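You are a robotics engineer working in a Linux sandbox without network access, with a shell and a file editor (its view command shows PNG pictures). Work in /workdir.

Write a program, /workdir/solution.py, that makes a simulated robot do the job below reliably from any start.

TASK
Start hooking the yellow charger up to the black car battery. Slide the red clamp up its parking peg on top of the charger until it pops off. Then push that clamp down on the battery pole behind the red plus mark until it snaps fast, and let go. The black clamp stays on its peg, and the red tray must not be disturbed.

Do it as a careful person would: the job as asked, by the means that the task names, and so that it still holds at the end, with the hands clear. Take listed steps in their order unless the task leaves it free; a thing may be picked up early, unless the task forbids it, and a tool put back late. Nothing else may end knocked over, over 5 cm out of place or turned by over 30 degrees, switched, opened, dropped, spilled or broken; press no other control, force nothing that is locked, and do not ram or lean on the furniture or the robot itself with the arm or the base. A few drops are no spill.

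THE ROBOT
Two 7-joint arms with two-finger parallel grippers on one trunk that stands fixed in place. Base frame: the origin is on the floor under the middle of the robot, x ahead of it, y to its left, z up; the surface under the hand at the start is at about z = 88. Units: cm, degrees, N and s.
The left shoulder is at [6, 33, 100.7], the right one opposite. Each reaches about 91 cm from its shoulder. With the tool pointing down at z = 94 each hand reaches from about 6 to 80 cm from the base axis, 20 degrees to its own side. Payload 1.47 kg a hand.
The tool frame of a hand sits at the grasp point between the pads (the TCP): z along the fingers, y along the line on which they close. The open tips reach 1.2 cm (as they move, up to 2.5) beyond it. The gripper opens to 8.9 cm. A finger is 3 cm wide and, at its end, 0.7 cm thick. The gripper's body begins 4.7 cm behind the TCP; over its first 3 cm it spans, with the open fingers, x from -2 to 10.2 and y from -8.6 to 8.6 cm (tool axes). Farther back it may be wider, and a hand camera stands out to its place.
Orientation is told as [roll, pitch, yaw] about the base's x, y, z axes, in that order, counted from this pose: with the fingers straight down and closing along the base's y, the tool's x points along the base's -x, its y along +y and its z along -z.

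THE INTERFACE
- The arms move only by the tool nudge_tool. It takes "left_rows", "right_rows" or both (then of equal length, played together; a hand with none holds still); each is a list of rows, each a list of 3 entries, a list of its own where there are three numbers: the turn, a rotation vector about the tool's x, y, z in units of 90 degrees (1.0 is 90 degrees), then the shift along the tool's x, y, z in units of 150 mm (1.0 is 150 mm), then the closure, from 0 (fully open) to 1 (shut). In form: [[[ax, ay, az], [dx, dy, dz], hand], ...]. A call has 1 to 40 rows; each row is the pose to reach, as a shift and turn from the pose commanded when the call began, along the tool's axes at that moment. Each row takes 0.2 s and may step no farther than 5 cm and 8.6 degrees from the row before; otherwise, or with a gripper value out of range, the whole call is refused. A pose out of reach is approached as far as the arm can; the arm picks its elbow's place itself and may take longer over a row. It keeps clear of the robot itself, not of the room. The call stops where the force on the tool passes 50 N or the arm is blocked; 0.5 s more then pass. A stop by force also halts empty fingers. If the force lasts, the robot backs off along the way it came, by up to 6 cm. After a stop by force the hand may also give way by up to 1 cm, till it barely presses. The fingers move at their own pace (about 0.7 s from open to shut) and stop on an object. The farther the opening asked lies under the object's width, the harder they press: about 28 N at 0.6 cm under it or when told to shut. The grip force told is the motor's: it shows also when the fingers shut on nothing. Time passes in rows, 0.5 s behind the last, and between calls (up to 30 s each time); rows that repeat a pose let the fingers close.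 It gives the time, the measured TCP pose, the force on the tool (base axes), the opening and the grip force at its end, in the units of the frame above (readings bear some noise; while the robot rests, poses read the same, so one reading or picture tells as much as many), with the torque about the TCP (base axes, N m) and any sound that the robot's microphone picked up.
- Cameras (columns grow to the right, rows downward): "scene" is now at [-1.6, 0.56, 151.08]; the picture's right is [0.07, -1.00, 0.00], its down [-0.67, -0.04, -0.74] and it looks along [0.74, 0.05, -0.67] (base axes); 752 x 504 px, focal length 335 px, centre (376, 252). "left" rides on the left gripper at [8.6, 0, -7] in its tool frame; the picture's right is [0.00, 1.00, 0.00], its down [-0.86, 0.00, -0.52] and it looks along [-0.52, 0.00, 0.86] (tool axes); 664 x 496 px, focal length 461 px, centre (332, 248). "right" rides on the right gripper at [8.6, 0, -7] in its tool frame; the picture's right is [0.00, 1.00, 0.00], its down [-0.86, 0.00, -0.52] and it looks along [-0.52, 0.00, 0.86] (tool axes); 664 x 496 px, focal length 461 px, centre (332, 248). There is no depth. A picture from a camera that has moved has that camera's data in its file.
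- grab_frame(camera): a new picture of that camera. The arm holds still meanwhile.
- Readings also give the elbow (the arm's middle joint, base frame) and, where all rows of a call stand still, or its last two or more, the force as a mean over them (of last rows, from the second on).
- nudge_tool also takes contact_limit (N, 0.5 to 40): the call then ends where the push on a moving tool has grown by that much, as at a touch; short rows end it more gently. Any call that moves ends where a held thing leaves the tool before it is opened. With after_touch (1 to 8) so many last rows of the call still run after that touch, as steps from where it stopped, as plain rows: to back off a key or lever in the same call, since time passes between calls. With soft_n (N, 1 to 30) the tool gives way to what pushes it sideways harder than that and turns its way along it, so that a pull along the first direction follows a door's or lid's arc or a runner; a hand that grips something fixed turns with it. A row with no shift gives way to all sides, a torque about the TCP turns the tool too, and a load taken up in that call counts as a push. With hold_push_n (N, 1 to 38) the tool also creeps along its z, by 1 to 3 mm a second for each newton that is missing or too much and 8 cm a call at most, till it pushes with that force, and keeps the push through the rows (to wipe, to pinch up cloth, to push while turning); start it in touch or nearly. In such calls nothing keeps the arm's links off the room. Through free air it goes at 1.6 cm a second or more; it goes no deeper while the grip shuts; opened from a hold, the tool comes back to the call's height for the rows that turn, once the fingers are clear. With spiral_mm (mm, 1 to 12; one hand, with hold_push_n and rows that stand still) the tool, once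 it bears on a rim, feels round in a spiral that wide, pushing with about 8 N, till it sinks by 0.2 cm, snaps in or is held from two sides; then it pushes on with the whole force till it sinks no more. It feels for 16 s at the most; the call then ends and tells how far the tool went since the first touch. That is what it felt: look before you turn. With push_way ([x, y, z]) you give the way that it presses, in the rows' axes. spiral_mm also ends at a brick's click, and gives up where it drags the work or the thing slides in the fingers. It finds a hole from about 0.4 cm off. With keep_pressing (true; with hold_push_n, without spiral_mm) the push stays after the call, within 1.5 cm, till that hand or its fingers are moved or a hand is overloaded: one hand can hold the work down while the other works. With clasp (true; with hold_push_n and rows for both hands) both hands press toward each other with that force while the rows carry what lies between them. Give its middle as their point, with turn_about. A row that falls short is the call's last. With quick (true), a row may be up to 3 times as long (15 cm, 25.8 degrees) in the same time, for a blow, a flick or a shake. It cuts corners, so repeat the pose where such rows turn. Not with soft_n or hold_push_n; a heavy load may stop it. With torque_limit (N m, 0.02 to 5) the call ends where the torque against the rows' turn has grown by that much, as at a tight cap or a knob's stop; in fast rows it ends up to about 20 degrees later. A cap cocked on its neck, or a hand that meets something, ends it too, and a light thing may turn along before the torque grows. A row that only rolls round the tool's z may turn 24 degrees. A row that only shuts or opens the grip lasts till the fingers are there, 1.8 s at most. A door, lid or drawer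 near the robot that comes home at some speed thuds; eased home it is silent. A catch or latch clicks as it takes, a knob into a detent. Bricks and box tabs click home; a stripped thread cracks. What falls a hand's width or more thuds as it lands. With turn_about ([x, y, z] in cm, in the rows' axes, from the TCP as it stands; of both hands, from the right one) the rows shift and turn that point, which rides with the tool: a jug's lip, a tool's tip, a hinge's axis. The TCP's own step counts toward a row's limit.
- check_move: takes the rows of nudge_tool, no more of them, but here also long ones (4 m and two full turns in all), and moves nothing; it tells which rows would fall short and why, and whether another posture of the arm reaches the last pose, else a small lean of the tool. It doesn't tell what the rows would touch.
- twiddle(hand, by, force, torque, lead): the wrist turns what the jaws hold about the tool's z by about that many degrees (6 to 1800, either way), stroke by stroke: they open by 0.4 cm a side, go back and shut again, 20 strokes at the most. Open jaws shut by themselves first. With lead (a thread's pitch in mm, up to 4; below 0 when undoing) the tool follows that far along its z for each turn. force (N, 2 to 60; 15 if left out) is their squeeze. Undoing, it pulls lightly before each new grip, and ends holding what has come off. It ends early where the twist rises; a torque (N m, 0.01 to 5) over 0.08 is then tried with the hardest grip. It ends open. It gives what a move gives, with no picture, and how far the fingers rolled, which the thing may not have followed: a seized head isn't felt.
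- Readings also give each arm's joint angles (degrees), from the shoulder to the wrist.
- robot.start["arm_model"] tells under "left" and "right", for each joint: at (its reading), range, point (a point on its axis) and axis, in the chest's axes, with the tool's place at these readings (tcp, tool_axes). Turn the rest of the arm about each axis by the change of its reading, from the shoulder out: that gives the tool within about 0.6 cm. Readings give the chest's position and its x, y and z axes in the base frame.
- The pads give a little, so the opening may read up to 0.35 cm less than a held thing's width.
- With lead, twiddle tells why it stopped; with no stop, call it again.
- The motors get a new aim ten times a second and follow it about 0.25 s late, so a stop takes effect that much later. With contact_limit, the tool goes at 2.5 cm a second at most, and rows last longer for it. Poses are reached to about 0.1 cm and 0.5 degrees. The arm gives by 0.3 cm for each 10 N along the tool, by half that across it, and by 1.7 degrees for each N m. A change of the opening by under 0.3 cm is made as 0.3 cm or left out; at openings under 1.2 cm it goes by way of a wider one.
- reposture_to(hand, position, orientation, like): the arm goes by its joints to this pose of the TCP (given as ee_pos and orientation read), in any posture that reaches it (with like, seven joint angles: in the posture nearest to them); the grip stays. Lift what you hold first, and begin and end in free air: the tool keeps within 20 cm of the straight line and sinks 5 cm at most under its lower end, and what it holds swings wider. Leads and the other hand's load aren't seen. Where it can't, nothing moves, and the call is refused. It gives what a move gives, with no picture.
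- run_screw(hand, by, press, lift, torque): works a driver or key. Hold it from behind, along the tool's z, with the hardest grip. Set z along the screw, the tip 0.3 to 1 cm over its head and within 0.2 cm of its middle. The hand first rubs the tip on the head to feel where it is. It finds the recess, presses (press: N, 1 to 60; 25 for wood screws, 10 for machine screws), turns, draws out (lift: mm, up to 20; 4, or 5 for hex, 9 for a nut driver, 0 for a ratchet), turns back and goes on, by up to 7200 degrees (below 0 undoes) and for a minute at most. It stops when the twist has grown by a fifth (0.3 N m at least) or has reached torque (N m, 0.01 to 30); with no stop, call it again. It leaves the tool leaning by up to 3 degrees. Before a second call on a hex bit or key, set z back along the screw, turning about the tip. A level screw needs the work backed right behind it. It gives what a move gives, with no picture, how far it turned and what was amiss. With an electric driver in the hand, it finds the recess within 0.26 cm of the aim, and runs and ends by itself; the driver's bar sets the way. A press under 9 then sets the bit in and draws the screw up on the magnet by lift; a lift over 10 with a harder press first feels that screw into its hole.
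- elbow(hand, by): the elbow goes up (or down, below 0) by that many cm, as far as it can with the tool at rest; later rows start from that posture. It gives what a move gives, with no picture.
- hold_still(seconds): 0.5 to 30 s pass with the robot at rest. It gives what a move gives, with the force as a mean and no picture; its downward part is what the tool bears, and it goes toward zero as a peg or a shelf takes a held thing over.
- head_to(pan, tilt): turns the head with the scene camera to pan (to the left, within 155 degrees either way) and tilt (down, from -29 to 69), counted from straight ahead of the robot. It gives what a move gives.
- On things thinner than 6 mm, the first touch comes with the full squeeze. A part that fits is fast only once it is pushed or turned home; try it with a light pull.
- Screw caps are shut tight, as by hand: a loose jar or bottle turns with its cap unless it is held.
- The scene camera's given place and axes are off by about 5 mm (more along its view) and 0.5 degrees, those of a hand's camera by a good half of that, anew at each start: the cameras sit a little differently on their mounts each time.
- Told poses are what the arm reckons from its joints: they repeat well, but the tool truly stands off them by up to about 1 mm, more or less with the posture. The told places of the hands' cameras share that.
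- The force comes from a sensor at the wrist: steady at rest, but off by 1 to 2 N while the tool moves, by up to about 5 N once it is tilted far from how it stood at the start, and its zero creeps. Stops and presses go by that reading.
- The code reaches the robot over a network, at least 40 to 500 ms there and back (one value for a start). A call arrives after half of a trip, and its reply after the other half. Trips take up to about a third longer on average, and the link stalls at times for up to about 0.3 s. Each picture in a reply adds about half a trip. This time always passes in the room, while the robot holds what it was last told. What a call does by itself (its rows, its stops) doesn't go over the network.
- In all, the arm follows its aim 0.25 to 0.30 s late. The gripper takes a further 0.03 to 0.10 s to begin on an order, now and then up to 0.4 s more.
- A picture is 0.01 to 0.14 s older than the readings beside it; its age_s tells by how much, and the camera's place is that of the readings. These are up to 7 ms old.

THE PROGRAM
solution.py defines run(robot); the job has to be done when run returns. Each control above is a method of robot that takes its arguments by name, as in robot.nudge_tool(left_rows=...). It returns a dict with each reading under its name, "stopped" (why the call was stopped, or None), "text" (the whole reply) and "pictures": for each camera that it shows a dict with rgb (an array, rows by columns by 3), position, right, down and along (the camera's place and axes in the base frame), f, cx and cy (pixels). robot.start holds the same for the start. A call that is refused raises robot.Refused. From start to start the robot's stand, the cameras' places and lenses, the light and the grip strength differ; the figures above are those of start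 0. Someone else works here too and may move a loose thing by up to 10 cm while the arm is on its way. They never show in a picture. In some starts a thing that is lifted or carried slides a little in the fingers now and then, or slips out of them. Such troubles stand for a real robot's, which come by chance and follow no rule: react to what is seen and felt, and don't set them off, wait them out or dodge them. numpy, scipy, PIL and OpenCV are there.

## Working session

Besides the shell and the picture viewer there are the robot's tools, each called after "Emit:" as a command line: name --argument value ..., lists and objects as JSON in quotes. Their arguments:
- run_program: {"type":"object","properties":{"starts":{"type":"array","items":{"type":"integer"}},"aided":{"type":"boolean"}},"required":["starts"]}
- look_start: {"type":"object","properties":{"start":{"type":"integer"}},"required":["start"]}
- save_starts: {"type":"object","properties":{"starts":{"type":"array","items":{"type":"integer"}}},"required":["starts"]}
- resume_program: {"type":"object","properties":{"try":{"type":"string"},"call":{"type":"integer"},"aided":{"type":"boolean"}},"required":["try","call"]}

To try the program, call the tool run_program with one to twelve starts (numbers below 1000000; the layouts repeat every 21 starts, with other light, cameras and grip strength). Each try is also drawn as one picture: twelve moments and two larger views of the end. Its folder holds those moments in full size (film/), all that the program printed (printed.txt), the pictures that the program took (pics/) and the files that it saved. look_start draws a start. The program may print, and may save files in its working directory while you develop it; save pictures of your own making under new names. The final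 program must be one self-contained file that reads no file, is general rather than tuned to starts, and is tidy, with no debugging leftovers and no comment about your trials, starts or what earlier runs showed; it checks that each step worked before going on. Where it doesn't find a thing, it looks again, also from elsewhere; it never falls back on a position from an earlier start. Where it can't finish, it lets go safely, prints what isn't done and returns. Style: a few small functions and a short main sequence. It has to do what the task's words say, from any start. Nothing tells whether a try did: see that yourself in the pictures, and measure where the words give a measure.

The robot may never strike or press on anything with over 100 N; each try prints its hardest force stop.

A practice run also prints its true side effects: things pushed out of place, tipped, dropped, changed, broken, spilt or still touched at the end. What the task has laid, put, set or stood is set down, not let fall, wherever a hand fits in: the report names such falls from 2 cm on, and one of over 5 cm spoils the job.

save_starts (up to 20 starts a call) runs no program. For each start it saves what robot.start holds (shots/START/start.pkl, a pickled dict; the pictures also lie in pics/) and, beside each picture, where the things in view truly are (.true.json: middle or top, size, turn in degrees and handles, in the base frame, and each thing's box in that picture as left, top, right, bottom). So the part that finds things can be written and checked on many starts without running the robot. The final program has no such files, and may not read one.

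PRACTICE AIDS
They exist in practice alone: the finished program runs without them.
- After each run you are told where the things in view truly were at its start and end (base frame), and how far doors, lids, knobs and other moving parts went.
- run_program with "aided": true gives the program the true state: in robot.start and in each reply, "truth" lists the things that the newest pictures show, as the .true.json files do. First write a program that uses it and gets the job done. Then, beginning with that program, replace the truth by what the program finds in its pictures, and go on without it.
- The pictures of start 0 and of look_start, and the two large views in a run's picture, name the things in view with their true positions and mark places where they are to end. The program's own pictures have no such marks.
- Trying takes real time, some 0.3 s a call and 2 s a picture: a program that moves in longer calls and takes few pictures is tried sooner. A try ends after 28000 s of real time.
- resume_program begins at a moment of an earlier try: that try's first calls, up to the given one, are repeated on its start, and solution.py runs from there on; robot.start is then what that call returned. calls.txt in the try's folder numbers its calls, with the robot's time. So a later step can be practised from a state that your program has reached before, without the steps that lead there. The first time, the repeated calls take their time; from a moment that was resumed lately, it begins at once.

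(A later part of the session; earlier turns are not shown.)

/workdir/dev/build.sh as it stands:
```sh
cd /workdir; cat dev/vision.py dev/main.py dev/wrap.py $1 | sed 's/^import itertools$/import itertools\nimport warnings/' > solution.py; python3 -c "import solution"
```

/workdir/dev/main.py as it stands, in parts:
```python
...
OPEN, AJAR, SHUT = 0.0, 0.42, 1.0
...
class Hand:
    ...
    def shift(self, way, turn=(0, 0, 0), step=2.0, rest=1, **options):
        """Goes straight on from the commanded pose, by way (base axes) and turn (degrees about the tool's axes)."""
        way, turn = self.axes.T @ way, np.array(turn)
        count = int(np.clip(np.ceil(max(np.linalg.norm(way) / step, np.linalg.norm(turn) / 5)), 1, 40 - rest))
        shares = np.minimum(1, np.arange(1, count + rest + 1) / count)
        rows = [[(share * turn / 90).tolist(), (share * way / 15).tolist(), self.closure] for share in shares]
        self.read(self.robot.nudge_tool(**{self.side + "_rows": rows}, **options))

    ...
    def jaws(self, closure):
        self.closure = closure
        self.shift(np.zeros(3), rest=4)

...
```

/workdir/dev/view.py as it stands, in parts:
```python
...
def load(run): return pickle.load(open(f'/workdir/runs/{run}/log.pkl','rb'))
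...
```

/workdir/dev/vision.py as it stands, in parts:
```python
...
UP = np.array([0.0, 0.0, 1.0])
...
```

```bash
cd /workdir; cat dev/vision.py; cat dev/view.py
```

```text
import itertools

import cv2
import numpy as np
from scipy.optimize import least_squares
from scipy.spatial.transform import Rotation

UP = np.array([0.0, 0.0, 1.0])

# Shapes of the parts, in cm. A clamp's place is the middle of its collar's underside, a pole's the middle of its top.
COLLAR_RADIUS, COLLAR_HEIGHT, COLLAR_BEVEL = 1.44, 2.0, 0.2
CLAMP_LENGTH, HANDLE_WIDTH, HANDLE_DEPTH, HANDLE_ROUNDING = 8.3, 2.58, 1.7, 0.4
POLE_RADIUS, POLE_HEIGHT, POLE_CHAMFER = 0.9, 2.0, 0.2


# ---------------------------------------------------------------- geometry

def unit(vector):
    return vector / np.linalg.norm(vector)


def turned(axis, degrees):
    return Rotation.from_rotvec(unit(axis) * degrees, degrees=True).as_matrix()


def project(picture, points):
    offset = np.asarray(points) - picture["position"]
    depth = np.maximum(offset @ picture["along"], 0.1)
    return np.stack([picture["cx"] + picture["f"] * (offset @ picture["right"]) / depth,
                     picture["cy"] + picture["f"] * (offset @ picture["down"]) / depth], -1)


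def ray(picture, pixel):
    way = (picture["along"] * picture["f"] + picture["right"] * (pixel[0] - picture["cx"])
           + picture["down"] * (pixel[1] - picture["cy"]))
    return picture["position"], unit(way)


def meet(rays):
    """The point nearest to all rays, and the most by which one misses it."""
    across = [np.eye(3) - np.outer(way, way) for _, way in rays]
    point = np.linalg.lstsq(sum(across), sum(a @ eye for a, (eye, _) in zip(across, rays)), rcond=None)[0]
    return point, max(np.linalg.norm(a @ (point - eye)) for a, (eye, _) in zip(across, rays))


# ---------------------------------------------------------------- finding things by colour

def colours(picture):
    """Masks of the red, copper, yellow and dark pixels."""
    hsv = cv2.cvtColor(cv2.GaussianBlur(picture["rgb"], (0, 0), 0.8), cv2.COLOR_RGB2HSV).astype(float)
    hue, strength, light = (hsv[..., 0] * 2 + 180) % 360 - 180, hsv[..., 1] / 255, hsv[..., 2]
    vivid = (strength > 0.55) & (light > 50)
    return {"red": vivid & (hue > -20) & (hue < 10),
            "copper": vivid & (strength > 0.7) & (hue >= 10) & (hue < 27),
            "yellow": vivid & (strength > 0.65) & (hue >= 33) & (hue < 65),
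            "dark": (strength < 0.4) & (light < 135)}


def blobs(mask, least):
    """Each connected patch of at least so many pixels, as (its own mask, its middle)."""
    count, labels, stats, middles = cv2.connectedComponentsWithStats(mask.astype(np.uint8))
    return [(labels == i, middles[i]) for i in range(1, count) if stats[i, cv2.CC_STAT_AREA] >= least]


def surroundings(blob, near, far):
    distance = cv2.distanceTransform((~blob).astype(np.uint8), cv2.DIST_L2, 3)
    return (distance > near) & (distance <= far)


def spot_collars(picture):
    """Pixels of copper collars that have a red handle on them."""
    masks = colours(picture)
    copper = cv2.morphologyEx(masks["copper"].astype(np.uint8), cv2.MORPH_OPEN, np.ones((5, 5), np.uint8))
    red = cv2.morphologyEx(masks["red"].astype(np.uint8), cv2.MORPH_OPEN, np.ones((9, 9), np.uint8)) > 0
    spots = []
    for blob, middle in blobs(copper, 80):
        size = np.sqrt(blob.sum())
        if red[surroundings(blob, 0, 1.5 * size)].sum() > 0.3 * size ** 2:
            spots.append(middle)
    return spots


def spot_plus_marks(picture):
    """Pixels of red crosses on a dark ground; a cross fills less of its ellipse than a round button does."""
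    masks = colours(picture)
    redness = picture["rgb"][..., 0] - picture["rgb"][..., 1:].mean(2)
    spots = []
    for blob, middle in blobs(masks["red"] | masks["copper"], 25):
        if blob.sum() > 2000 or masks["dark"][surroundings(blob, 4, 9)].mean() < 0.9:
            continue
        points = np.argwhere(surroundings(blob, -1, 2) & (redness > 0.55 * redness[blob].max()))
        narrow, wide = np.linalg.eigvalsh(np.cov(points.T, bias=True))
        if wide < 8 * narrow and len(points) < 0.92 * 4 * np.pi * np.sqrt(narrow * wide):
            spots.append(middle)
    return spots


def agreed_point(sightings):
    """The point on which sightings from different places agree, or None. A sighting is a ray."""
    best, most = None, 1
    for pair in itertools.combinations(sightings, 2):
        point, miss = meet(pair)
        ahead = all(8 < (point - eye) @ way < 90 for eye, way in pair)
        if ahead and miss < 0.6 and pair[0][1] @ pair[1][1] < np.cos(np.radians(12)):
            backers = [(eye, way) for eye, way in sightings if np.linalg.norm(np.cross(point - eye, way)) < 1.2]
            if len(backers) > most:
                best, most = meet(backers)[0], len(backers)
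    return best


# ---------------------------------------------------------------- fitting outlines

def clamp_image(picture):
    """High where the picture is red or copper."""
    rgb = cv2.GaussianBlur(picture["rgb"].astype(np.float32), (0, 0), 0.6)
    redness = (rgb[..., 0] - 1.5 * rgb[..., 1]) / (rgb[..., 0] + 20)
    return cv2.GaussianBlur(np.clip(redness, 0.1, 0.35) * 4, (0, 0), 1.5)


def pole_image(picture):
    """High where the picture is dark."""
    return -3 * np.log(cv2.GaussianBlur(picture["rgb"].astype(np.float32).mean(2), (0, 0), 1.0) + 10)


def silhouette(picture, place, points):
    """Those of a convex part's points that make its outline, clockwise in the picture."""
    return points[cv2.convexHull(project(picture, place + points).astype(np.float32), returnPoints=False)[:, 0]]


def clamp_outlines(picture, place, axes):
    """Outlines of the collar and the handle; the axes run along the clamp, across its width and through its depth."""
    angles = np.linspace(0, 2 * np.pi, 32, endpoint=False) + 0.01
    ring = np.c_[0 * angles, np.cos(angles), np.sin(angles)]
    core = np.sign(ring) * (np.array([0, HANDLE_WIDTH, HANDLE_DEPTH]) / 2 - HANDLE_ROUNDING)
    collar = [COLLAR_RADIUS * ring + [height, 0, 0] for height in (COLLAR_BEVEL, COLLAR_HEIGHT)]
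    handle = [core + share * HANDLE_ROUNDING * ring + [height, 0, 0]
              for share, height in ((1, COLLAR_HEIGHT), (1, CLAMP_LENGTH - HANDLE_ROUNDING), (0.3, CLAMP_LENGTH))]
    return [silhouette(picture, place, np.vstack(part) @ axes.T) for part in (collar, handle)]


def pole_outlines(picture, place):
    """Outline of the pole's dark flank, under its bright rim."""
    toward = unit((picture["position"] - place) * [1, 1, 0])
    angles = np.linspace(-np.pi / 2, np.pi / 2, 13)[:, None]
    arc = POLE_RADIUS * (np.cos(angles) * toward + np.sin(angles) * np.cross(UP, toward))
    return [np.vstack([arc - POLE_CHAMFER * UP, arc[::-1] - POLE_HEIGHT * UP])]


def edge_scores(picture, image, outlines, places):
    """For each place, how clearly the image is higher inside the outlines than outside (1 at best)."""
    points, normals = [], []
    for outline in outlines:
        for start, end in zip(outline, np.roll(outline, -1, 0)):
            steps = max(1, round(np.linalg.norm(end - start) / 0.25))
            along = unit(np.diff(project(picture, places.mean(0) + [start, end]), axis=0)[0])
            points += [start + (end - start) * (i + 0.5) / steps for i in range(steps)]
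            normals += [[along[1], -along[0]]] * steps
    pixels = project(picture, places[:, None] + np.array(points))
    inside, outside = (cv2.remap(image, (pixels + side * np.array(normals)).astype(np.float32), None,
                                 cv2.INTER_LINEAR, borderMode=cv2.BORDER_REPLICATE) for side in (-2, 2))
    return np.tanh(inside - outside).mean(1)


def grid(middle, first, second, reach, step):
    ticks = np.arange(-reach, reach + step / 2, step)
    return (middle + ticks[:, None, None] * first + ticks[None, :, None] * second).reshape(-1, 3)


def best_place(picture, image, outlines_at, guess, plane, reach):
    """The best fit within reach of the guess, in a plane given by two directions: (score, place)."""
    for reach, step in ((reach, 0.1), (0.2, 0.02)):
        places = grid(guess, *plane, reach, step)
        scores = edge_scores(picture, image, outlines_at(guess), places)
        guess = places[scores.argmax()]
    return scores.max(), guess


def fit_pole(picture, guess, plane, reach):
    return best_place(picture, pole_image(picture), lambda at: pole_outlines(picture, at), guess, plane, reach)


def fit_clamp(picture, guess, axes, plane, reach):
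    return best_place(picture, clamp_image(picture), lambda at: clamp_outlines(picture, at, axes), guess, plane, reach)


def fit_leaning_clamp(picture, guess, axes, reach):
    """Like fit_clamp, for a clamp that may have slid and swung between flat jaws: (score, place, lean in degrees)."""
    def fit(lean):
        leaning = turned(axes[:, 1], lean) @ axes
        start = guess + CLAMP_LENGTH / 2 * (axes[:, 0] - leaning[:, 0])
        return *fit_clamp(picture, start, leaning, (axes[:, 0], axes[:, 2]), reach), lean

    rough = max(map(fit, range(-40, 41, 4)), key=lambda found: found[0])[2]
    return max(map(fit, rough + np.arange(-3, 3.1, 0.75)), key=lambda found: found[0])
import sys,pickle,numpy as np
from PIL import Image, ImageDraw
def load(run): return pickle.load(open(f'/workdir/runs/{run}/log.pkl','rb'))
def sheet(items,out,cols,scale):
    ims=[(n,Image.fromarray(a)) for n,a in items]
    w=int(max(i.width for _,i in ims)*scale); h=int(max(i.height for _,i in ims)*scale)
    M=Image.new('RGB',(w*cols,h*((len(ims)+cols-1)//cols)))
    for k,(n,i) in enumerate(ims):
        i=i.resize((int(i.width*scale),int(i.height*scale)),Image.LANCZOS)
        ImageDraw.Draw(i).text((4,4),n,fill=(255,0,255)); M.paste(i,((k%cols)*w,(k//cols)*h))
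    M.save(out)
if __name__=='__main__':
    cols,scale,sel=int(sys.argv[1]),float(sys.argv[2]),sys.argv[3].split(',')
    it=[]
    for run in sys.argv[4:]:
        for e in load(run):
            if e[0]!='truth' and f'{e[1]}:{e[0]}' in sel: it.append((f'{run} {e[0]}',e[2]['rgb']))
    sheet(it,'/tmp/a.png',cols,scale)
```

```bash
cd /workdir; cat runs/007_start7/log.txt; echo; cat runs/007_start12/log.txt; ls runs/007_start7 runs/007_start7/pics
```

```text
1 survey r 3.5 [49.99, -26.04, 124.05] F [-0.2, 0.0, 0.0] w 8.89 [-5, -43, 14, 140, 133, 14, -124] 
3 survey l 8.8 [53.99, 22.01, 124.02] F [0.0, 1.2, -1.9] w 8.89 [96, -45, -46, 141, 48, -57, -73] 
5 survey l 11.2 [54.04, -3.09, 121.96] F [-0.2, 1.4, -2.4] w 8.89 [35, -1, 7, 130, 17, -40, -12] 
7 measure l 13.7 [64.29, -9.25, 116.17] F [0.3, 1.5, -2.0] w 8.89 [42, 22, 6, 99, 49, -30, -43] 
9 measure l 15.8 [63.29, -18.8, 115.19] F [0.0, 1.5, -1.9] w 8.89 [57, 39, -2, 67, 83, -30, -74] 
11 watch_pole r 19.0 [65.11, -34.51, 114.23] F [0.2, 0.3, 0.1] w 8.89 [-7, 18, -22, 101, 94, 96, -118] 
13 hook_up l 21.0 [69.15, 16.79, 119.87] F [0.3, 0.7, -2.0] w 8.89 [32, 9, -2, 107, 64, -33, -53] 
14 measure l 22.9 [72.08, 21.68, 116.71] F [-0.3, 1.4, -1.9] w 8.89 [23, 11, -2, 113, 42, -31, -33] 
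16 measure l 25.0 [75.25, 12.72, 115.83] F [0.1, 1.4, -1.7] w 8.89 [35, 25, -6, 92, 64, -32, -52] 
18 pull_off_peg l 26.9 [77.82, 16.7, 113.31] F [0.2, 1.2, -1.7] w 5.19 [26, 27, -3, 96, 48, -31, -38] 
19 pull_off_peg l 30.6 [84.84, 16.7, 113.37] F [0.5, 1.0, -2.1] w 5.19 [32, 42, -16, 72, 61, -19, -44] 
20 pull_off_peg l 32.6 [84.84, 16.7, 113.35] F [0.3, 1.3, -1.9] w 2.55 [32, 42, -16, 72, 61, -19, -44] ['heard: pop']
21 pull_off_peg l 37.5 [84.84, 16.67, 118.32] F [0.1, 0.7, -2.7] w 2.55 [46, 45, -45, 70, 67, -5, -34] 
22 pull_off_peg l 39.4 [84.84, 16.67, 118.34] F [0.1, 1.0, -1.9] w 5.17 [46, 45, -45, 70, 67, -5, -34] 
23 pull_off_peg l 41.3 [75.76, 16.62, 118.29] F [0.2, 1.3, -1.7] w 5.17 [39, 22, -17, 95, 60, -25, -46] 
24 pull_off_peg l 43.3 [75.76, 16.63, 118.3] F [0.4, 0.7, -1.5] w 8.84 [39, 22, -17, 95, 60, -25, -46] 
25 measure l 45.1 [72.16, 21.75, 116.81] F [0.8, 0.9, -1.6] w 8.84 [29, 11, -9, 114, 39, -31, -29] 
27 measure l 47.3 [75.2, 12.72, 115.75] F [0.3, 0.7, -1.5] w 8.84 [41, 26, -14, 93, 63, -30, -47] 
29 measure l 49.2 [76.16, 18.82, 117.8] F [0.3, 0.9, -1.8] w 8.84 [34, 20, -13, 98, 53, -25, -41] 
31 pull_off_peg l 51.1 [78.66, 17.69, 113.22] F [0.3, 1.1, -1.8] w 5.17 [29, 28, -9, 96, 45, -29, -32] 
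32 pull_off_peg l 54.9 [85.71, 17.87, 113.26] F [0.5, 1.2, -1.9] w 5.17 [32, 43, -20, 73, 53, -17, -34] 
33 pull_off_peg l 56.7 [85.67, 17.9, 113.29] F [0.2, 0.7, -2.0] w 2.55 [31, 43, -19, 73, 52, -17, -34] 
34 pull_off_peg l 61.8 [85.7, 17.8, 118.25] F [0.0, 1.0, -2.8] w 2.55 [42, 44, -39, 70, 57, -6, -28] 
35 pull_off_peg l 63.7 [85.7, 17.82, 118.25] F [-0.3, 1.0, -1.9] w 5.17 [42, 44, -39, 70, 57, -6, -28] 
36 pull_off_peg l 65.6 [76.69, 17.88, 118.21] F [0.2, 1.5, -2.0] w 5.17 [43, 23, -25, 97, 52, -23, -36] 
37 pull_off_peg l 67.7 [76.71, 17.84, 118.29] F [0.2, 1.2, -2.0] w 8.84 [43, 23, -25, 96, 52, -22, -37] 
38 measure l 69.3 [72.12, 21.75, 116.82] F [0.4, 0.9, -1.1] w 8.84 [35, 12, -17, 114, 37, -30, -26] 
40 measure l 71.6 [75.17, 12.71, 115.8] F [0.1, 1.0, -1.7] w 8.84 [45, 26, -19, 94, 62, -28, -44] 
42 measure l 73.6 [76.11, 18.78, 117.8] F [0.2, 0.7, -1.5] w 8.84 [37, 20, -17, 99, 51, -24, -38] 
44 measure l 75.5 [70.18, 14.78, 118.75] F [0.4, 1.0, -1.8] w 8.84 [48, 14, -19, 105, 63, -31, -49] 
46 measure l 77.2 [74.12, 16.74, 114.76] F [0.5, 0.8, -1.6] w 8.84 [39, 20, -16, 105, 47, -30, -32] 

1 survey r 3.4 [50.01, -26.05, 123.95] F [0.3, -0.6, -0.2] w 8.88 [-15, -46, 21, 142, 129, 18, -115] 
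3 survey l 8.3 [53.92, 22.03, 124.01] F [-0.1, 0.4, 1.1] w 8.88 [96, -45, -46, 141, 48, -57, -73] 
5 survey l 10.9 [53.99, -3.01, 121.9] F [-0.3, 0.0, 1.1] w 8.88 [32, -1, 10, 131, 16, -40, -12] 
7 measure l 13.8 [64.78, -9.55, 115.65] F [0.0, 0.2, 0.8] w 8.88 [43, 23, 4, 98, 48, -30, -41] 
9 measure l 16.0 [63.61, -19.0, 114.63] F [0.3, 0.1, 0.6] w 8.88 [57, 40, -1, 67, 80, -30, -71] 
11 watch_pole r 19.6 [64.72, -33.97, 114.77] F [0.5, -0.6, 0.0] w 8.88 [-20, 16, -6, 101, 90, 92, -117] 
13 hook_up l 22.4 [69.78, 16.68, 119.58] F [0.1, 0.5, 0.6] w 8.88 [33, 11, -3, 107, 63, -33, -52] 
14 measure l 25.0 [72.75, 21.98, 116.58] F [0.2, 0.5, 0.9] w 8.88 [22, 12, -2, 112, 40, -30, -32] 
16 measure l 27.4 [75.77, 12.82, 115.48] F [0.2, 0.3, 0.8] w 8.88 [36, 26, -7, 91, 64, -31, -50] 
18 pull_off_peg l 29.5 [77.39, 16.99, 113.8] F [0.6, 0.7, 0.9] w 5.22 [27, 26, -4, 97, 48, -31, -38] 
19 pull_off_peg l 33.2 [84.39, 16.8, 113.81] F [0.0, 0.7, 1.1] w 5.22 [32, 41, -16, 74, 60, -19, -44] 
20 pull_off_peg l 35.3 [84.39, 16.81, 113.8] F [0.0, 0.6, 1.2] w 2.55 [32, 41, -17, 73, 61, -19, -44] ['heard: pop']
21 pull_off_peg l 40.4 [84.37, 16.89, 118.73] F [0.2, 0.6, -0.1] w 2.55 [48, 45, -46, 71, 67, -5, -35] 
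22 pull_off_peg l 42.6 [84.38, 16.84, 118.82] F [0.4, 0.7, 1.0] w 5.14 [48, 45, -46, 71, 67, -4, -34] 
23 pull_off_peg l 44.6 [75.33, 16.86, 118.87] F [0.2, 0.7, 0.8] w 5.14 [42, 21, -20, 96, 61, -25, -47] 
24 pull_off_peg l 46.8 [75.34, 16.86, 118.87] F [0.2, 0.7, 1.0] w 8.84 [42, 21, -20, 96, 61, -25, -47] 
25 measure l 48.5 [72.77, 21.79, 116.43] F [0.3, 0.7, 0.8] w 8.84 [30, 13, -11, 113, 37, -30, -27] 
27 measure l 50.8 [75.77, 12.84, 115.59] F [0.1, 1.0, 0.7] w 8.84 [43, 27, -18, 93, 62, -28, -45] 
29 pull_off_peg l 53.0 [78.21, 18.51, 113.69] F [0.1, 0.7, 1.3] w 5.14 [29, 26, -10, 98, 41, -29, -28] 
30 pull_off_peg l 56.8 [85.25, 18.3, 113.65] F [0.2, 0.5, 0.8] w 5.14 [31, 41, -19, 76, 47, -18, -29] 
31 pull_off_peg l 58.7 [85.25, 18.31, 113.67] F [0.4, 0.8, 1.1] w 2.59 [31, 41, -19, 76, 47, -18, -29] 
32 pull_off_peg l 63.6 [85.28, 18.31, 118.65] F [0.1, 0.6, -0.4] w 2.59 [40, 41, -36, 73, 52, -8, -26] 
33 pull_off_peg l 65.8 [85.27, 18.32, 118.7] F [0.3, 0.8, 0.8] w 5.14 [40, 41, -36, 73, 52, -8, -26] 
34 pull_off_peg l 67.7 [76.24, 18.25, 118.66] F [0.1, 0.5, 0.9] w 5.14 [45, 21, -27, 99, 49, -22, -33] 
35 pull_off_peg l 69.8 [76.25, 18.28, 118.77] F [0.1, 0.8, 0.9] w 8.88 [45, 22, -28, 98, 49, -22, -33] 
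36 measure l 71.3 [72.76, 21.81, 116.5] F [0.2, 1.0, 1.1] w 8.88 [38, 13, -20, 113, 36, -29, -25] 
38 measure l 74.4 [75.77, 12.87, 115.55] F [0.2, 1.0, 1.1] w 8.88 [49, 28, -25, 94, 61, -26, -41] 
40 measure l 76.5 [76.79, 18.9, 117.53] F [0.3, 0.7, 1.2] w 8.88 [39, 22, -20, 99, 47, -24, -33] 
42 measure l 78.5 [70.77, 14.87, 118.52] F [0.4, 0.9, 0.7] w 8.88 [52, 15, -25, 104, 64, -29, -48] 
44 measure l 80.4 [74.77, 16.79, 114.52] F [0.3, 0.7, 0.9] w 8.88 [41, 22, -19, 105, 45, -30, -28] 
runs/007_start7:
calls.txt
film
film.png
log.pkl
log.txt
pics
printed.txt
solution.py

runs/007_start7/pics:
000_left.json
000_left.png
000_right.json
000_right.png
000_scene.json
000_scene.png
002_right.json
002_right.png
005_left.json
005_left.png
007_left.json
007_left.png
009_left.json
009_left.png
012_left.json
012_left.png
015_right.json
015_right.png
018_left.json
018_left.png
021_left.json
021_left.png
033_left.json
033_left.png
035_left.json
035_left.png
038_left.json
038_left.png
050_left.json
050_left.png
052_left.json
052_left.png
055_left.json
055_left.png
057_left.json
057_left.png
059_left.json
059_left.png
```

```bash
cd /workdir; for r in runs/005_* runs/006_* runs/007_*; do echo $r; grep -E "pull_off|^# collar" $r/log.txt | head -5 | cut -c1-170; done; cat runs/007_start6/log.txt
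```

```text
runs/005_start0
runs/005_start1
runs/005_start2
runs/005_start3
runs/005_start4
runs/005_start5
runs/006_start10
runs/006_start11
runs/006_start6
runs/006_start7
runs/006_start8
runs/006_start9
runs/007_start10
18 pull_off_peg l 30.7 [78.42, 17.13, 113.15] F [1.0, -0.4, -0.9] w 5.2 [26, 28, -3, 95, 47, -31, -36] 
19 pull_off_peg l 34.5 [85.38, 17.03, 113.16] F [0.9, 0.3, -0.6] w 5.2 [31, 43, -17, 71, 59, -18, -42] 
20 pull_off_peg l 36.8 [85.36, 16.95, 113.11] F [0.5, -2.4, -0.5] w 2.55 [31, 43, -17, 71, 58, -18, -42] 
21 pull_off_peg l 41.9 [85.37, 17.06, 118.09] F [1.0, -0.2, -1.8] w 2.55 [44, 45, -42, 69, 64, -5, -33] ['heard: pop']
# collar [ 84.77  17.08 109.8 ] mark [ 69.83 -18.96 105.77] pole [ 74.04 -16.29 107.26] squint -0.11511526833510644 displaced [-0.47  0.22  0.26]
runs/007_start11
18 pull_off_peg l 31.0 [73.04, 17.15, 113.33] F [-0.5, 1.3, 0.4] w 5.18 [23, 19, 3, 108, 46, -37, -36] 
19 pull_off_peg l 35.0 [80.03, 17.09, 113.34] F [-0.6, 1.2, 0.7] w 5.18 [24, 31, -1, 89, 50, -29, -41] 
20 pull_off_peg l 37.3 [80.02, 16.99, 113.35] F [-0.4, -1.5, 0.8] w 2.56 [24, 31, -1, 89, 50, -29, -41] 
21 pull_off_peg l 42.6 [80.08, 17.06, 118.27] F [-0.8, 1.3, -0.6] w 2.56 [35, 30, -15, 80, 71, -21, -58] ['heard: pop']
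# collar [ 79.6   17.18 109.53] mark [ 64.77 -18.91 105.67] pole [ 68.83 -16.13 107.24] squint -0.1252408338670783 displaced [-0.36  0.17  0.24]
runs/007_start12
18 pull_off_peg l 29.5 [77.39, 16.99, 113.8] F [0.6, 0.7, 0.9] w 5.22 [27, 26, -4, 97, 48, -31, -38] 
19 pull_off_peg l 33.2 [84.39, 16.8, 113.81] F [0.0, 0.7, 1.1] w 5.22 [32, 41, -16, 74, 60, -19, -44] 
20 pull_off_peg l 35.3 [84.39, 16.81, 113.8] F [0.0, 0.6, 1.2] w 2.55 [32, 41, -17, 73, 61, -19, -44] ['heard: pop']
21 pull_off_peg l 40.4 [84.37, 16.89, 118.73] F [0.2, 0.6, -0.1] w 2.55 [48, 45, -46, 71, 67, -5, -35] 
22 pull_off_peg l 42.6 [84.38, 16.84, 118.82] F [0.4, 0.7, 1.0] w 5.14 [48, 45, -46, 71, 67, -4, -34] 
runs/007_start6
18 pull_off_peg l 29.2 [73.43, 12.31, 113.23] F [-2.0, -1.7, -0.7] w 5.21 [30, 24, 2, 99, 58, -38, -46] 
19 pull_off_peg l 33.0 [80.35, 12.33, 113.13] F [-2.2, -2.0, -0.9] w 5.21 [31, 37, -3, 77, 67, -30, -57] 
20 pull_off_peg l 35.2 [80.31, 12.03, 113.13] F [-1.1, -4.7, -0.4] w 2.57 [31, 37, -3, 77, 67, -29, -57] 
21 pull_off_peg l 40.4 [80.37, 12.36, 118.19] F [-2.1, -2.0, -1.9] w 2.57 [30, 38, -2, 60, 95, -28, -89] ['heard: pop']
# collar [ 80.43  12.39 109.27] mark [ 65.49 -24.06 105.11] pole [ 69.21 -21.16 107.09] squint -0.2642375206585985 displaced [-0.42  0.19  0.24]
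runs/007_start7
18 pull_off_peg l 26.9 [77.82, 16.7, 113.31] F [0.2, 1.2, -1.7] w 5.19 [26, 27, -3, 96, 48, -31, -38] 
19 pull_off_peg l 30.6 [84.84, 16.7, 113.37] F [0.5, 1.0, -2.1] w 5.19 [32, 42, -16, 72, 61, -19, -44] 
20 pull_off_peg l 32.6 [84.84, 16.7, 113.35] F [0.3, 1.3, -1.9] w 2.55 [32, 42, -16, 72, 61, -19, -44] ['heard: pop']
21 pull_off_peg l 37.5 [84.84, 16.67, 118.32] F [0.1, 0.7, -2.7] w 2.55 [46, 45, -45, 70, 67, -5, -34] 
22 pull_off_peg l 39.4 [84.84, 16.67, 118.34] F [0.1, 1.0, -1.9] w 5.17 [46, 45, -45, 70, 67, -5, -34] 
runs/007_start8
18 pull_off_peg l 30.6 [72.78, 16.9, 113.7] F [-2.7, 0.8, 0.7] w 5.19 [24, 18, 2, 108, 47, -37, -37] 
19 pull_off_peg l 34.6 [79.85, 16.89, 113.71] F [-2.3, 0.6, 0.9] w 5.19 [25, 31, -2, 89, 51, -29, -42] 
20 pull_off_peg l 36.9 [79.85, 16.91, 113.8] F [-2.2, 1.4, 2.5] w 2.56 [25, 30, -2, 89, 53, -28, -43] 
21 pull_off_peg l 42.1 [79.79, 16.83, 118.73] F [-2.5, 0.7, -0.1] w 2.56 [36, 30, -16, 80, 74, -20, -61] ['heard: pop']
# collar [ 80.22  17.05 109.41] mark [ 64.75 -18.99 105.72] pole [ 68.55 -15.98 107.84] squint 0.0220289660533588 displaced [ 0.04 -0.02 -0.26]
1 survey r 3.5 [49.98, -26.03, 123.96] F [0.0, -0.3, 0.3] w 8.88 [-13, -45, 20, 142, 129, 18, -116] 
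3 survey l 8.6 [54.02, 22.0, 124.02] F [-1.8, -1.4, -0.5] w 8.88 [96, -45, -46, 141, 48, -57, -73] 
5 survey l 11.3 [54.04, -3.06, 121.98] F [-2.2, -1.2, -0.7] w 8.88 [29, -1, 13, 130, 16, -40, -12] 
7 measure l 14.2 [60.62, -14.49, 115.03] F [-1.9, -1.3, -1.1] w 8.88 [47, 27, 10, 91, 63, -36, -57] 
9 measure l 16.7 [59.67, -23.75, 114.19] F [-1.8, -1.5, -0.8] w 8.88 [57, 48, 10, 52, 86, -39, -86] 
11 watch_pole r 20.2 [60.84, -39.07, 114.12] F [0.1, 0.2, 0.2] w 8.88 [-18, 14, -17, 104, 88, 100, -119] 
13 hook_up l 22.8 [65.42, 12.52, 119.26] F [-2.1, -1.5, -0.8] w 8.88 [33, 9, 4, 109, 70, -40, -57] 
14 measure l 24.6 [68.39, 17.31, 116.27] F [-2.5, -1.7, -0.6] w 8.88 [27, 9, 2, 115, 53, -37, -41] 
16 measure l 27.0 [71.42, 8.33, 115.24] F [-2.3, -1.8, -0.8] w 8.88 [35, 25, 2, 93, 69, -40, -57] 
18 pull_off_peg l 29.2 [73.43, 12.31, 113.23] F [-2.0, -1.7, -0.7] w 5.21 [30, 24, 2, 99, 58, -38, -46] 
19 pull_off_peg l 33.0 [80.35, 12.33, 113.13] F [-2.2, -2.0, -0.9] w 5.21 [31, 37, -3, 77, 67, -30, -57] 
20 pull_off_peg l 35.2 [80.31, 12.03, 113.13] F [-1.1, -4.7, -0.4] w 2.57 [31, 37, -3, 77, 67, -29, -57] 
21 pull_off_peg l 40.4 [80.37, 12.36, 118.19] F [-2.1, -2.0, -1.9] w 2.57 [30, 38, -2, 60, 95, -28, -89] ['heard: pop']
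# collar [ 80.43  12.39 109.27] mark [ 65.49 -24.06 105.11] pole [ 69.21 -21.16 107.09] squint -0.2642375206585985 displaced [-0.42  0.19  0.24]
22 carry_to_pol l 42.5 [71.31, 12.39, 121.16] F [-1.9, -1.9, -2.3] w 2.57 [35, 14, -3, 98, 68, -28, -59] 
23 carry_to_pol l 48.1 [69.26, -21.24, 123.25] F [-1.7, -1.3, -2.2] w 2.57 [74, 56, -64, 56, 47, 10, 1] 
24 carry_to_pol l 50.0 [69.12, -21.07, 115.29] F [-2.0, -1.3, -1.5] w 2.57 [76, 57, -56, 66, 53, -1, -8] 
# lean 0.27256957 [-4.36  0.   -0.03] 0.75
26 push_on_pole l 52.8 [69.28, -21.19, 113.44] F [-2.2, -1.5, -1.3] w 2.57 [75, 58, -53, 66, 53, -4, -8] 
27 push_on_pole l 54.6 [69.26, -21.18, 112.45] F [-2.3, -1.2, -1.2] w 2.57 [75, 58, -52, 67, 53, -5, -9] 
28 push_on_pole l 57.1 [69.21, -21.22, 111.81] F [-1.5, -2.1, 0.0] w 2.57 [74, 58, -51, 67, 53, -6, -9] ['stopped in row 9 (left hand): the force on the tool changed by as much as w']
# touch [0.36 0.06 0.  ]
29 press_home l 58.8 [69.19, -21.21, 111.81] F [-1.0, -2.2, 4.6] w 2.57 [74, 58, -50, 67, 53, -7, -10] 
30 press_home l 60.4 [69.18, -21.2, 111.81] F [-1.5, -2.7, 9.0] w 2.57 [74, 57, -50, 67, 53, -7, -10] 
31 press_home l 62.0 [69.15, -21.18, 111.79] F [-0.9, -3.4, 13.4] w 2.57 [73, 57, -48, 67, 53, -9, -11] 
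32 press_home l 63.7 [69.14, -21.16, 111.78] F [-0.3, -4.0, 17.5] w 2.57 [73, 57, -47, 67, 53, -9, -11] 
33 press_home l 65.3 [69.11, -21.14, 111.76] F [0.4, -4.5, 21.6] w 2.57 [73, 57, -46, 67, 53, -10, -11] 
34 press_home l 67.0 [69.1, -21.13, 111.75] F [0.0, -3.4, 25.9] w 2.57 [73, 57, -46, 67, 52, -11, -11] 
35 press_home l 68.6 [69.1, -21.19, 111.66] F [3.5, -6.6, 28.3] w 2.57 [72, 57, -46, 67, 52, -12, -11] ['heard: snap']
36 press_home l 70.8 [69.2, -21.25, 111.61] F [0.7, -5.9, 10.9] w 2.57 [73, 57, -47, 67, 52, -10, -11] 
37 press_home l 72.2 [69.2, -21.26, 111.61] F [-2.3, -2.6, 3.7] w 2.57 [73, 57, -48, 67, 52, -9, -10] 
38 press_home l 73.5 [69.21, -21.26, 111.61] F [-4.6, 0.0, 0.5] w 2.57 [73, 58, -49, 67, 52, -9, -10] 
39 let_go l 75.4 [69.27, -21.17, 111.41] F [-2.1, -1.6, -0.9] w 5.13 [74, 57, -49, 67, 52, -7, -10] 
40 let_go l 77.6 [64.7, -19.12, 111.36] F [-2.1, -1.6, -1.3] w 5.13 [79, 45, -41, 84, 50, -17, -16] 
41 let_go l 80.8 [66.72, -10.12, 115.38] F [-1.9, -1.7, -1.1] w 5.13 [64, 27, -27, 98, 32, -23, -15] 
42 let_go l 86.8 [55.84, -5.02, 118.38] F [-2.2, -1.5, -1.0] w 5.13 [83, 5, -32, 119, 51, -31, -39] 
# stands 0.41406393 [ 0.54 -0.   -0.02]
44 hook_up r 89.5 [57.38, -46.31, 122.18] F [0.0, -0.1, 0.3] w 8.88 [-26, 14, -20, 93, 88, 111, -109] grep: runs/005_start0/log.txt: No such file or directory
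grep: runs/005_start1/log.txt: No such file or directory
grep: runs/005_start2/log.txt: No such file or directory
grep: runs/005_start3/log.txt: No such file or directory
grep: runs/005_start4/log.txt: No such file or directory
grep: runs/005_start5/log.txt: No such file or directory
```

```bash
cd /workdir; python3 dev/view.py 4 0.6 left:measure 007_start7 007_start12
```

```text
(no output)
```

View /tmp/a.png

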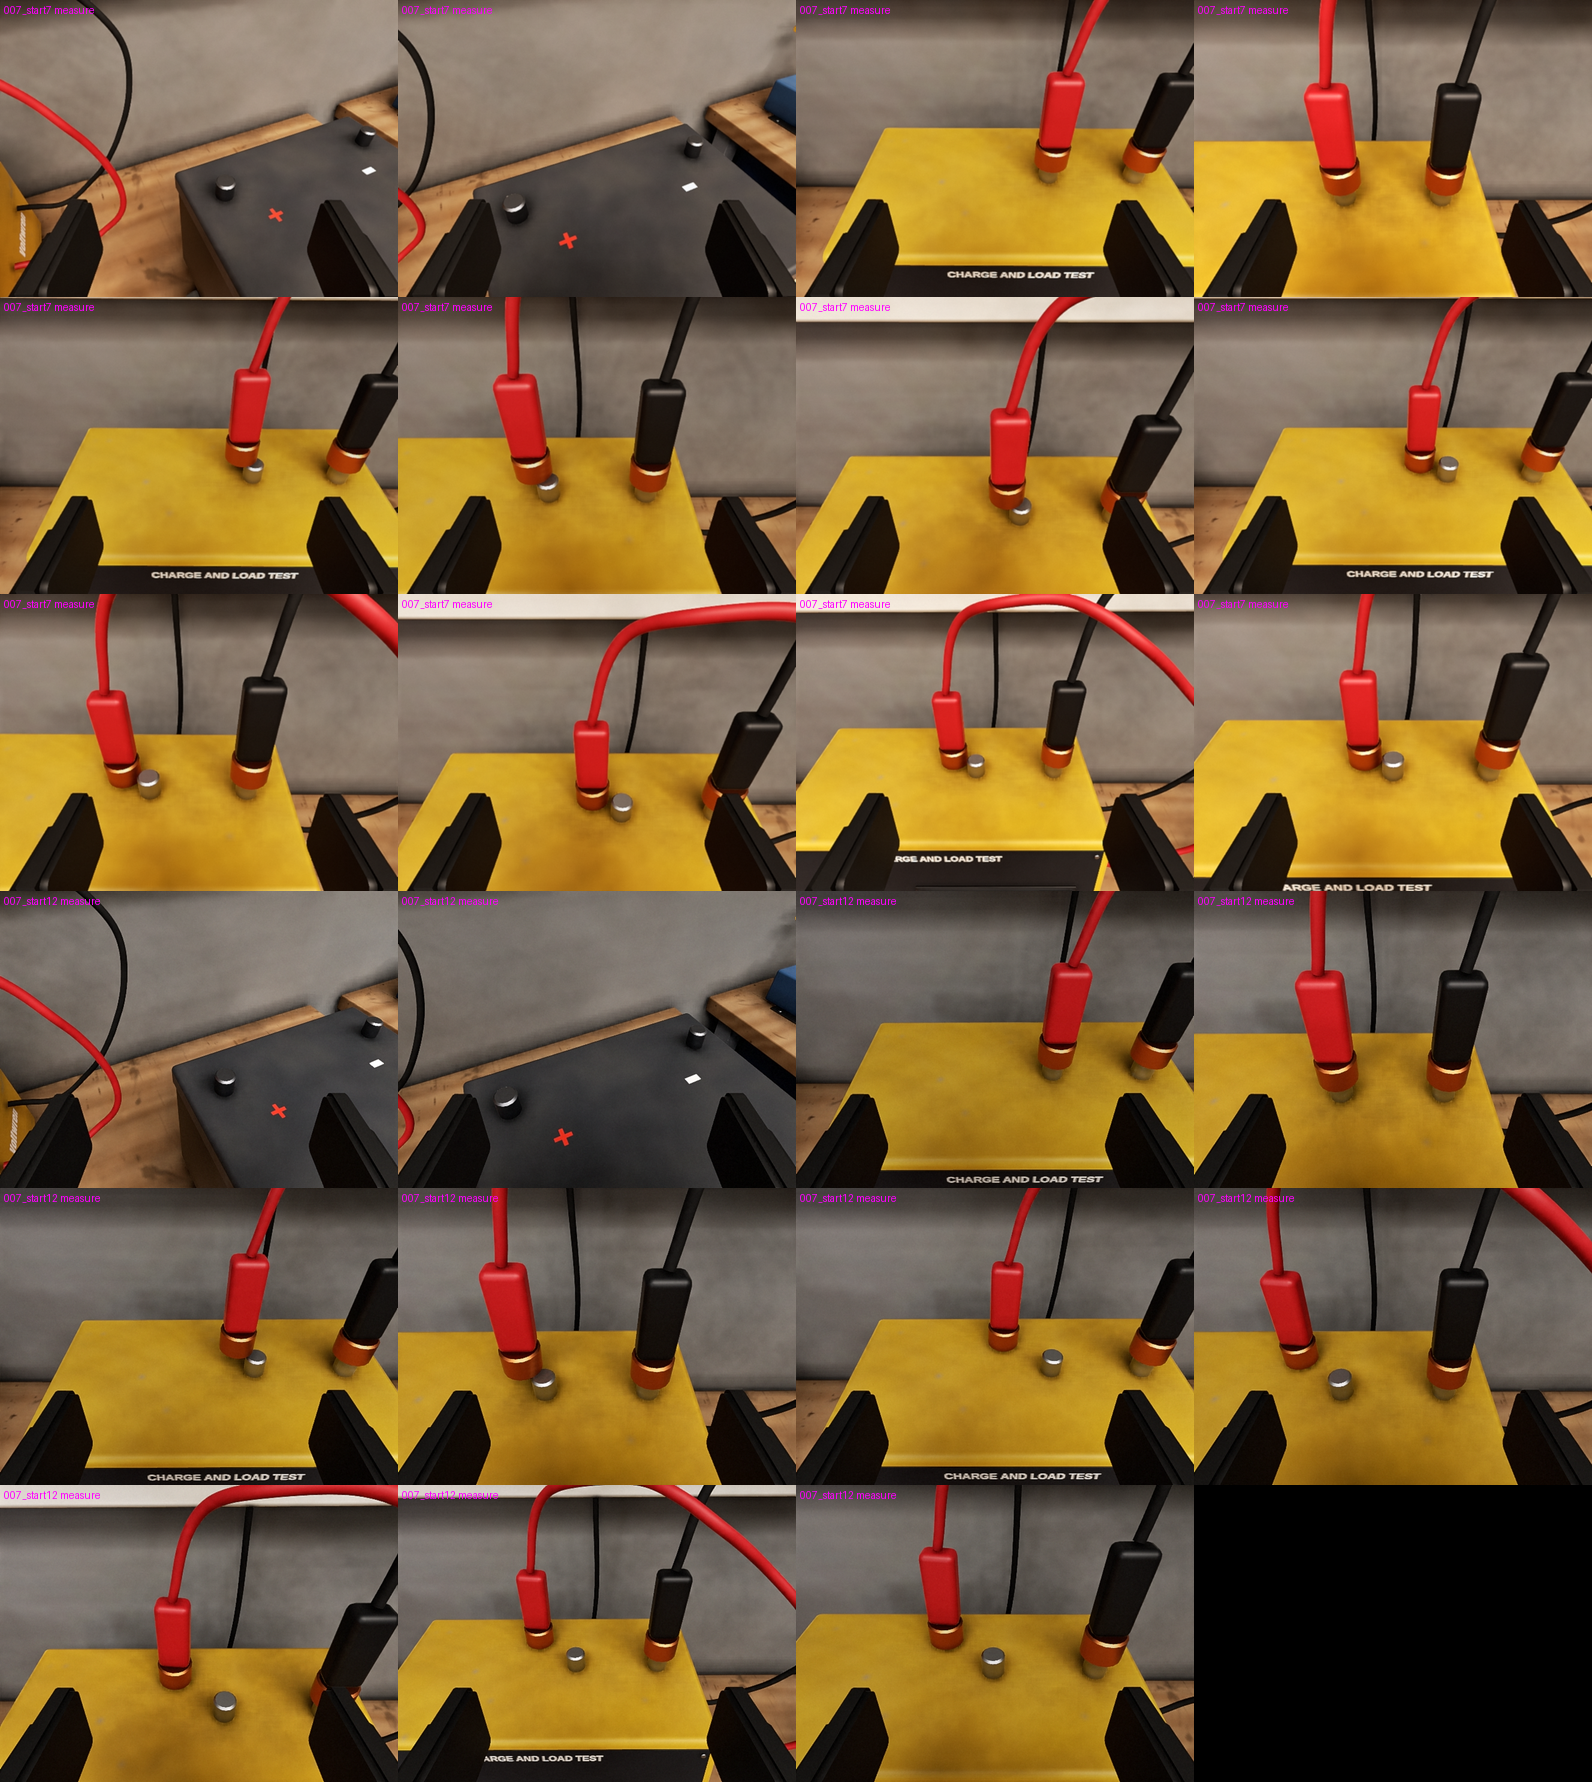

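```bash
cd /workdir; cat > dev/t_mirror.py <<'EOF'
import sys,pickle,numpy as np,cv2,glob
sys.path.insert(0,'dev')
from vision import *
from view import load
def mirror_scores(picture):
    grey = np.log(cv2.GaussianBlur(picture["rgb"].astype(np.float32).max(2), (0, 0), 1.0) + 10)
    rows = slice(int(picture["cy"]+0.2*picture["f"]), None)
    slope = np.tanh(8*np.gradient(grey, axis=1)[rows])
    n=slope.shape[1]
    F=np.fft.rfft(slope,2*n,axis=1)
    sc=-np.fft.irfft((F*F).sum(0),2*n)   # index k <-> axis at k/2
    return sc
for run in ['007_start6','007_start7','007_start8','007_start10','007_start11','007_start12']:
    out=[]
    st=pickle.load(open(f'shots/{run.split("start")[1]}/start.pkl','rb'))
    pics=[st['pictures']['left']]+[e[2] for e in load(run) if e[1]=='left'][:6]
    for p in pics:
        sc=mirror_scores(p); c=int(2*p['cx']); k=c-70+sc[c-70:c+70].argmax()
        out.append(f"{k/2-p['cx']:.1f}({sc[k]:.0f})")
    print(run,p['f'],p['cx'],p['rgb'].shape,out)
EOF
python3 dev/t_mirror.py; grep -h "^# collar" runs/007_*/log.txt
```

```text
007_start6 461.2 332.0 (496, 664, 3) ['-8.5(2976)', '-8.5(2893)', '-8.5(2409)', '-8.5(3396)', '-8.0(3182)', '-8.0(3368)', '-8.0(3498)']
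007_start7 461.2 332.0 (496, 664, 3) ['4.5(936)', '-2.5(855)', '12.0(1503)', '13.5(1712)', '13.0(1851)', '13.0(1862)', '12.5(1890)']
007_start8 461.2 332.0 (496, 664, 3) ['1.0(3282)', '1.0(3118)', '1.0(3541)', '1.0(3945)', '1.0(4080)', '1.0(4224)', '1.0(4388)']
007_start10 461.2 332.0 (496, 664, 3) ['-6.0(2989)', '-6.0(2253)', '-5.5(3172)', '-6.0(3674)', '-6.0(3495)', '-6.0(3555)', '-5.5(3978)']
007_start11 461.2 332.0 (496, 664, 3) ['-5.5(3013)', '-5.5(2444)', '-5.0(3044)', '-5.0(3527)', '-5.0(3547)', '-5.0(3419)', '-5.0(3697)']
007_start12 461.2 332.0 (496, 664, 3) ['3.5(3120)', '3.0(2679)', '3.0(3548)', '3.0(3555)', '3.0(3880)', '3.0(3533)', '3.0(3788)']
# collar [ 84.77  17.08 109.8 ] mark [ 69.83 -18.96 105.77] pole [ 74.04 -16.29 107.26] squint -0.11511526833510644 displaced [-0.47  0.22  0.26]
# collar [ 79.6   17.18 109.53] mark [ 64.77 -18.91 105.67] pole [ 68.83 -16.13 107.24] squint -0.1252408338670783 displaced [-0.36  0.17  0.24]
# collar [ 80.43  12.39 109.27] mark [ 65.49 -24.06 105.11] pole [ 69.21 -21.16 107.09] squint -0.2642375206585985 displaced [-0.42  0.19  0.24]
# collar [ 80.22  17.05 109.41] mark [ 64.75 -18.99 105.72] pole [ 68.55 -15.98 107.84] squint 0.0220289660533588 displaced [ 0.04 -0.02 -0.26]
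```

```bash
cd /workdir; sed -n 15,26p runs/007_start12/calls.txt | cut -c1-200; cat > dev/x1.py <<'EOF'

def hook_up(left, right):
    left.closure = AJAR
    for w in np.arange(3.9, 1.7, -0.31):
        left.jaws(float(1 - w / 8.9))
    left.jaws(SHUT)
    for _ in range(14):
        left.shift(0.25 * UP, step=0.1)
        if 'pop' in left.heard: break
EOF
sh dev/build.sh dev/x1.py
```

```text
15 25.2 s grab_frame
16 27.4 s nudge_tool
17 27.6 s grab_frame
18 29.5 s nudge_tool
19 33.2 s nudge_tool
20 35.3 s nudge_tool
21 40.4 s nudge_tool
22 42.6 s nudge_tool
23 44.6 s nudge_tool
24 46.8 s nudge_tool
25 48.5 s nudge_tool
26 48.7 s grab_frame
```

Emit:
resume_program --try "007_start12" --call 19

```text
start 12: the program ran to its end; ended at 70 s after 23 calls; force stops 0; side effects: booster plus is still touched; picture: runs/008_start12/film.png
truly, at the start (base frame, cm): plus clamp peg middle [84.6, 17.0, 108.0], turned -90.0 degrees; battery plus pole middle [73.6, -16.0, 106.5], turned -90.0 degrees; minus clamp middle [84.6, 9.0, 113.3], turned -90.0 degrees; parts tray middle [47.6, 37.0, 89.5], turned -86.0 degrees
truly, at the end (base frame, cm): plus clamp peg middle [84.6, 17.0, 108.0], turned -90.0 degrees; battery plus pole middle [73.6, -16.0, 106.5], turned -90.0 degrees; minus clamp middle [84.6, 9.0, 113.3], turned -90.0 degrees; parts tray middle [47.6, 37.0, 89.5], turned -86.0 degrees; plus clamp middle [84.7, 16.9, 116.8], turned -90.0 degrees; plus lead middle [80.5, 2.3, 114.4]; minus lead middle [87.1, -3.1, 112.9]; charger mode switch middle [73.0, 29.0, 97.5], turned to 0.0 degrees (shut 0.0, open 120.0); load test key middle [72.7, 11.0, 94.2], slid to -0.0 (shut 0.0, open 0.4)
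truly, parts that move: charger mode switch turns from 0 (shut) to 120 (open) degrees: 0 at the start, 0 to 0 on the way, 0 at the end; load test key slides from 0 (shut) to 4 (open) mm: -0 at the start, -0 to -0 on the way, -0 at the end; ignition key slides from 0 (shut) to 4 (open) mm: -0 at the start, -0 to -0 on the way, -0 at the end
The red clamp is fast on the plus pole.
```

Emit:
resume_program --try "007_start7" --call 19

```text
start 7: the program ran to its end; ended at 67 s after 23 calls; force stops 0; side effects: booster plus is still touched; picture: runs/009_start7/film.png
truly, at the start (base frame, cm): battery plus pole middle [73.6, -16.0, 106.5], turned -90.0 degrees; minus clamp middle [84.6, 9.0, 113.3], turned -90.0 degrees; parts tray middle [47.6, 37.0, 89.5], turned -86.0 degrees
truly, at the end (base frame, cm): plus clamp peg middle [84.6, 17.0, 108.0], turned -90.0 degrees; battery plus pole middle [73.6, -16.0, 106.5], turned -90.0 degrees; minus clamp middle [84.6, 9.0, 113.3], turned -90.0 degrees; parts tray middle [47.6, 37.0, 89.5], turned -86.0 degrees; plus clamp middle [84.6, 16.7, 116.8], turned -90.0 degrees; plus lead middle [80.4, 2.1, 114.4]; minus lead middle [87.1, -3.1, 112.9]; charger mode switch middle [73.0, 29.0, 97.5], turned to 0.0 degrees (shut 0.0, open 120.0); load test key middle [72.7, 11.0, 94.2], slid to -0.0 (shut 0.0, open 0.4)
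truly, parts that move: charger mode switch turns from 0 (shut) to 120 (open) degrees: 0 at the start, 0 to 0 on the way, 0 at the end; load test key slides from 0 (shut) to 4 (open) mm: -0 at the start, -0 to -0 on the way, -0 at the end; ignition key slides from 0 (shut) to 4 (open) mm: -0 at the start, -0 to -0 on the way, -0 at the end
The red clamp is fast on the plus pole.
```

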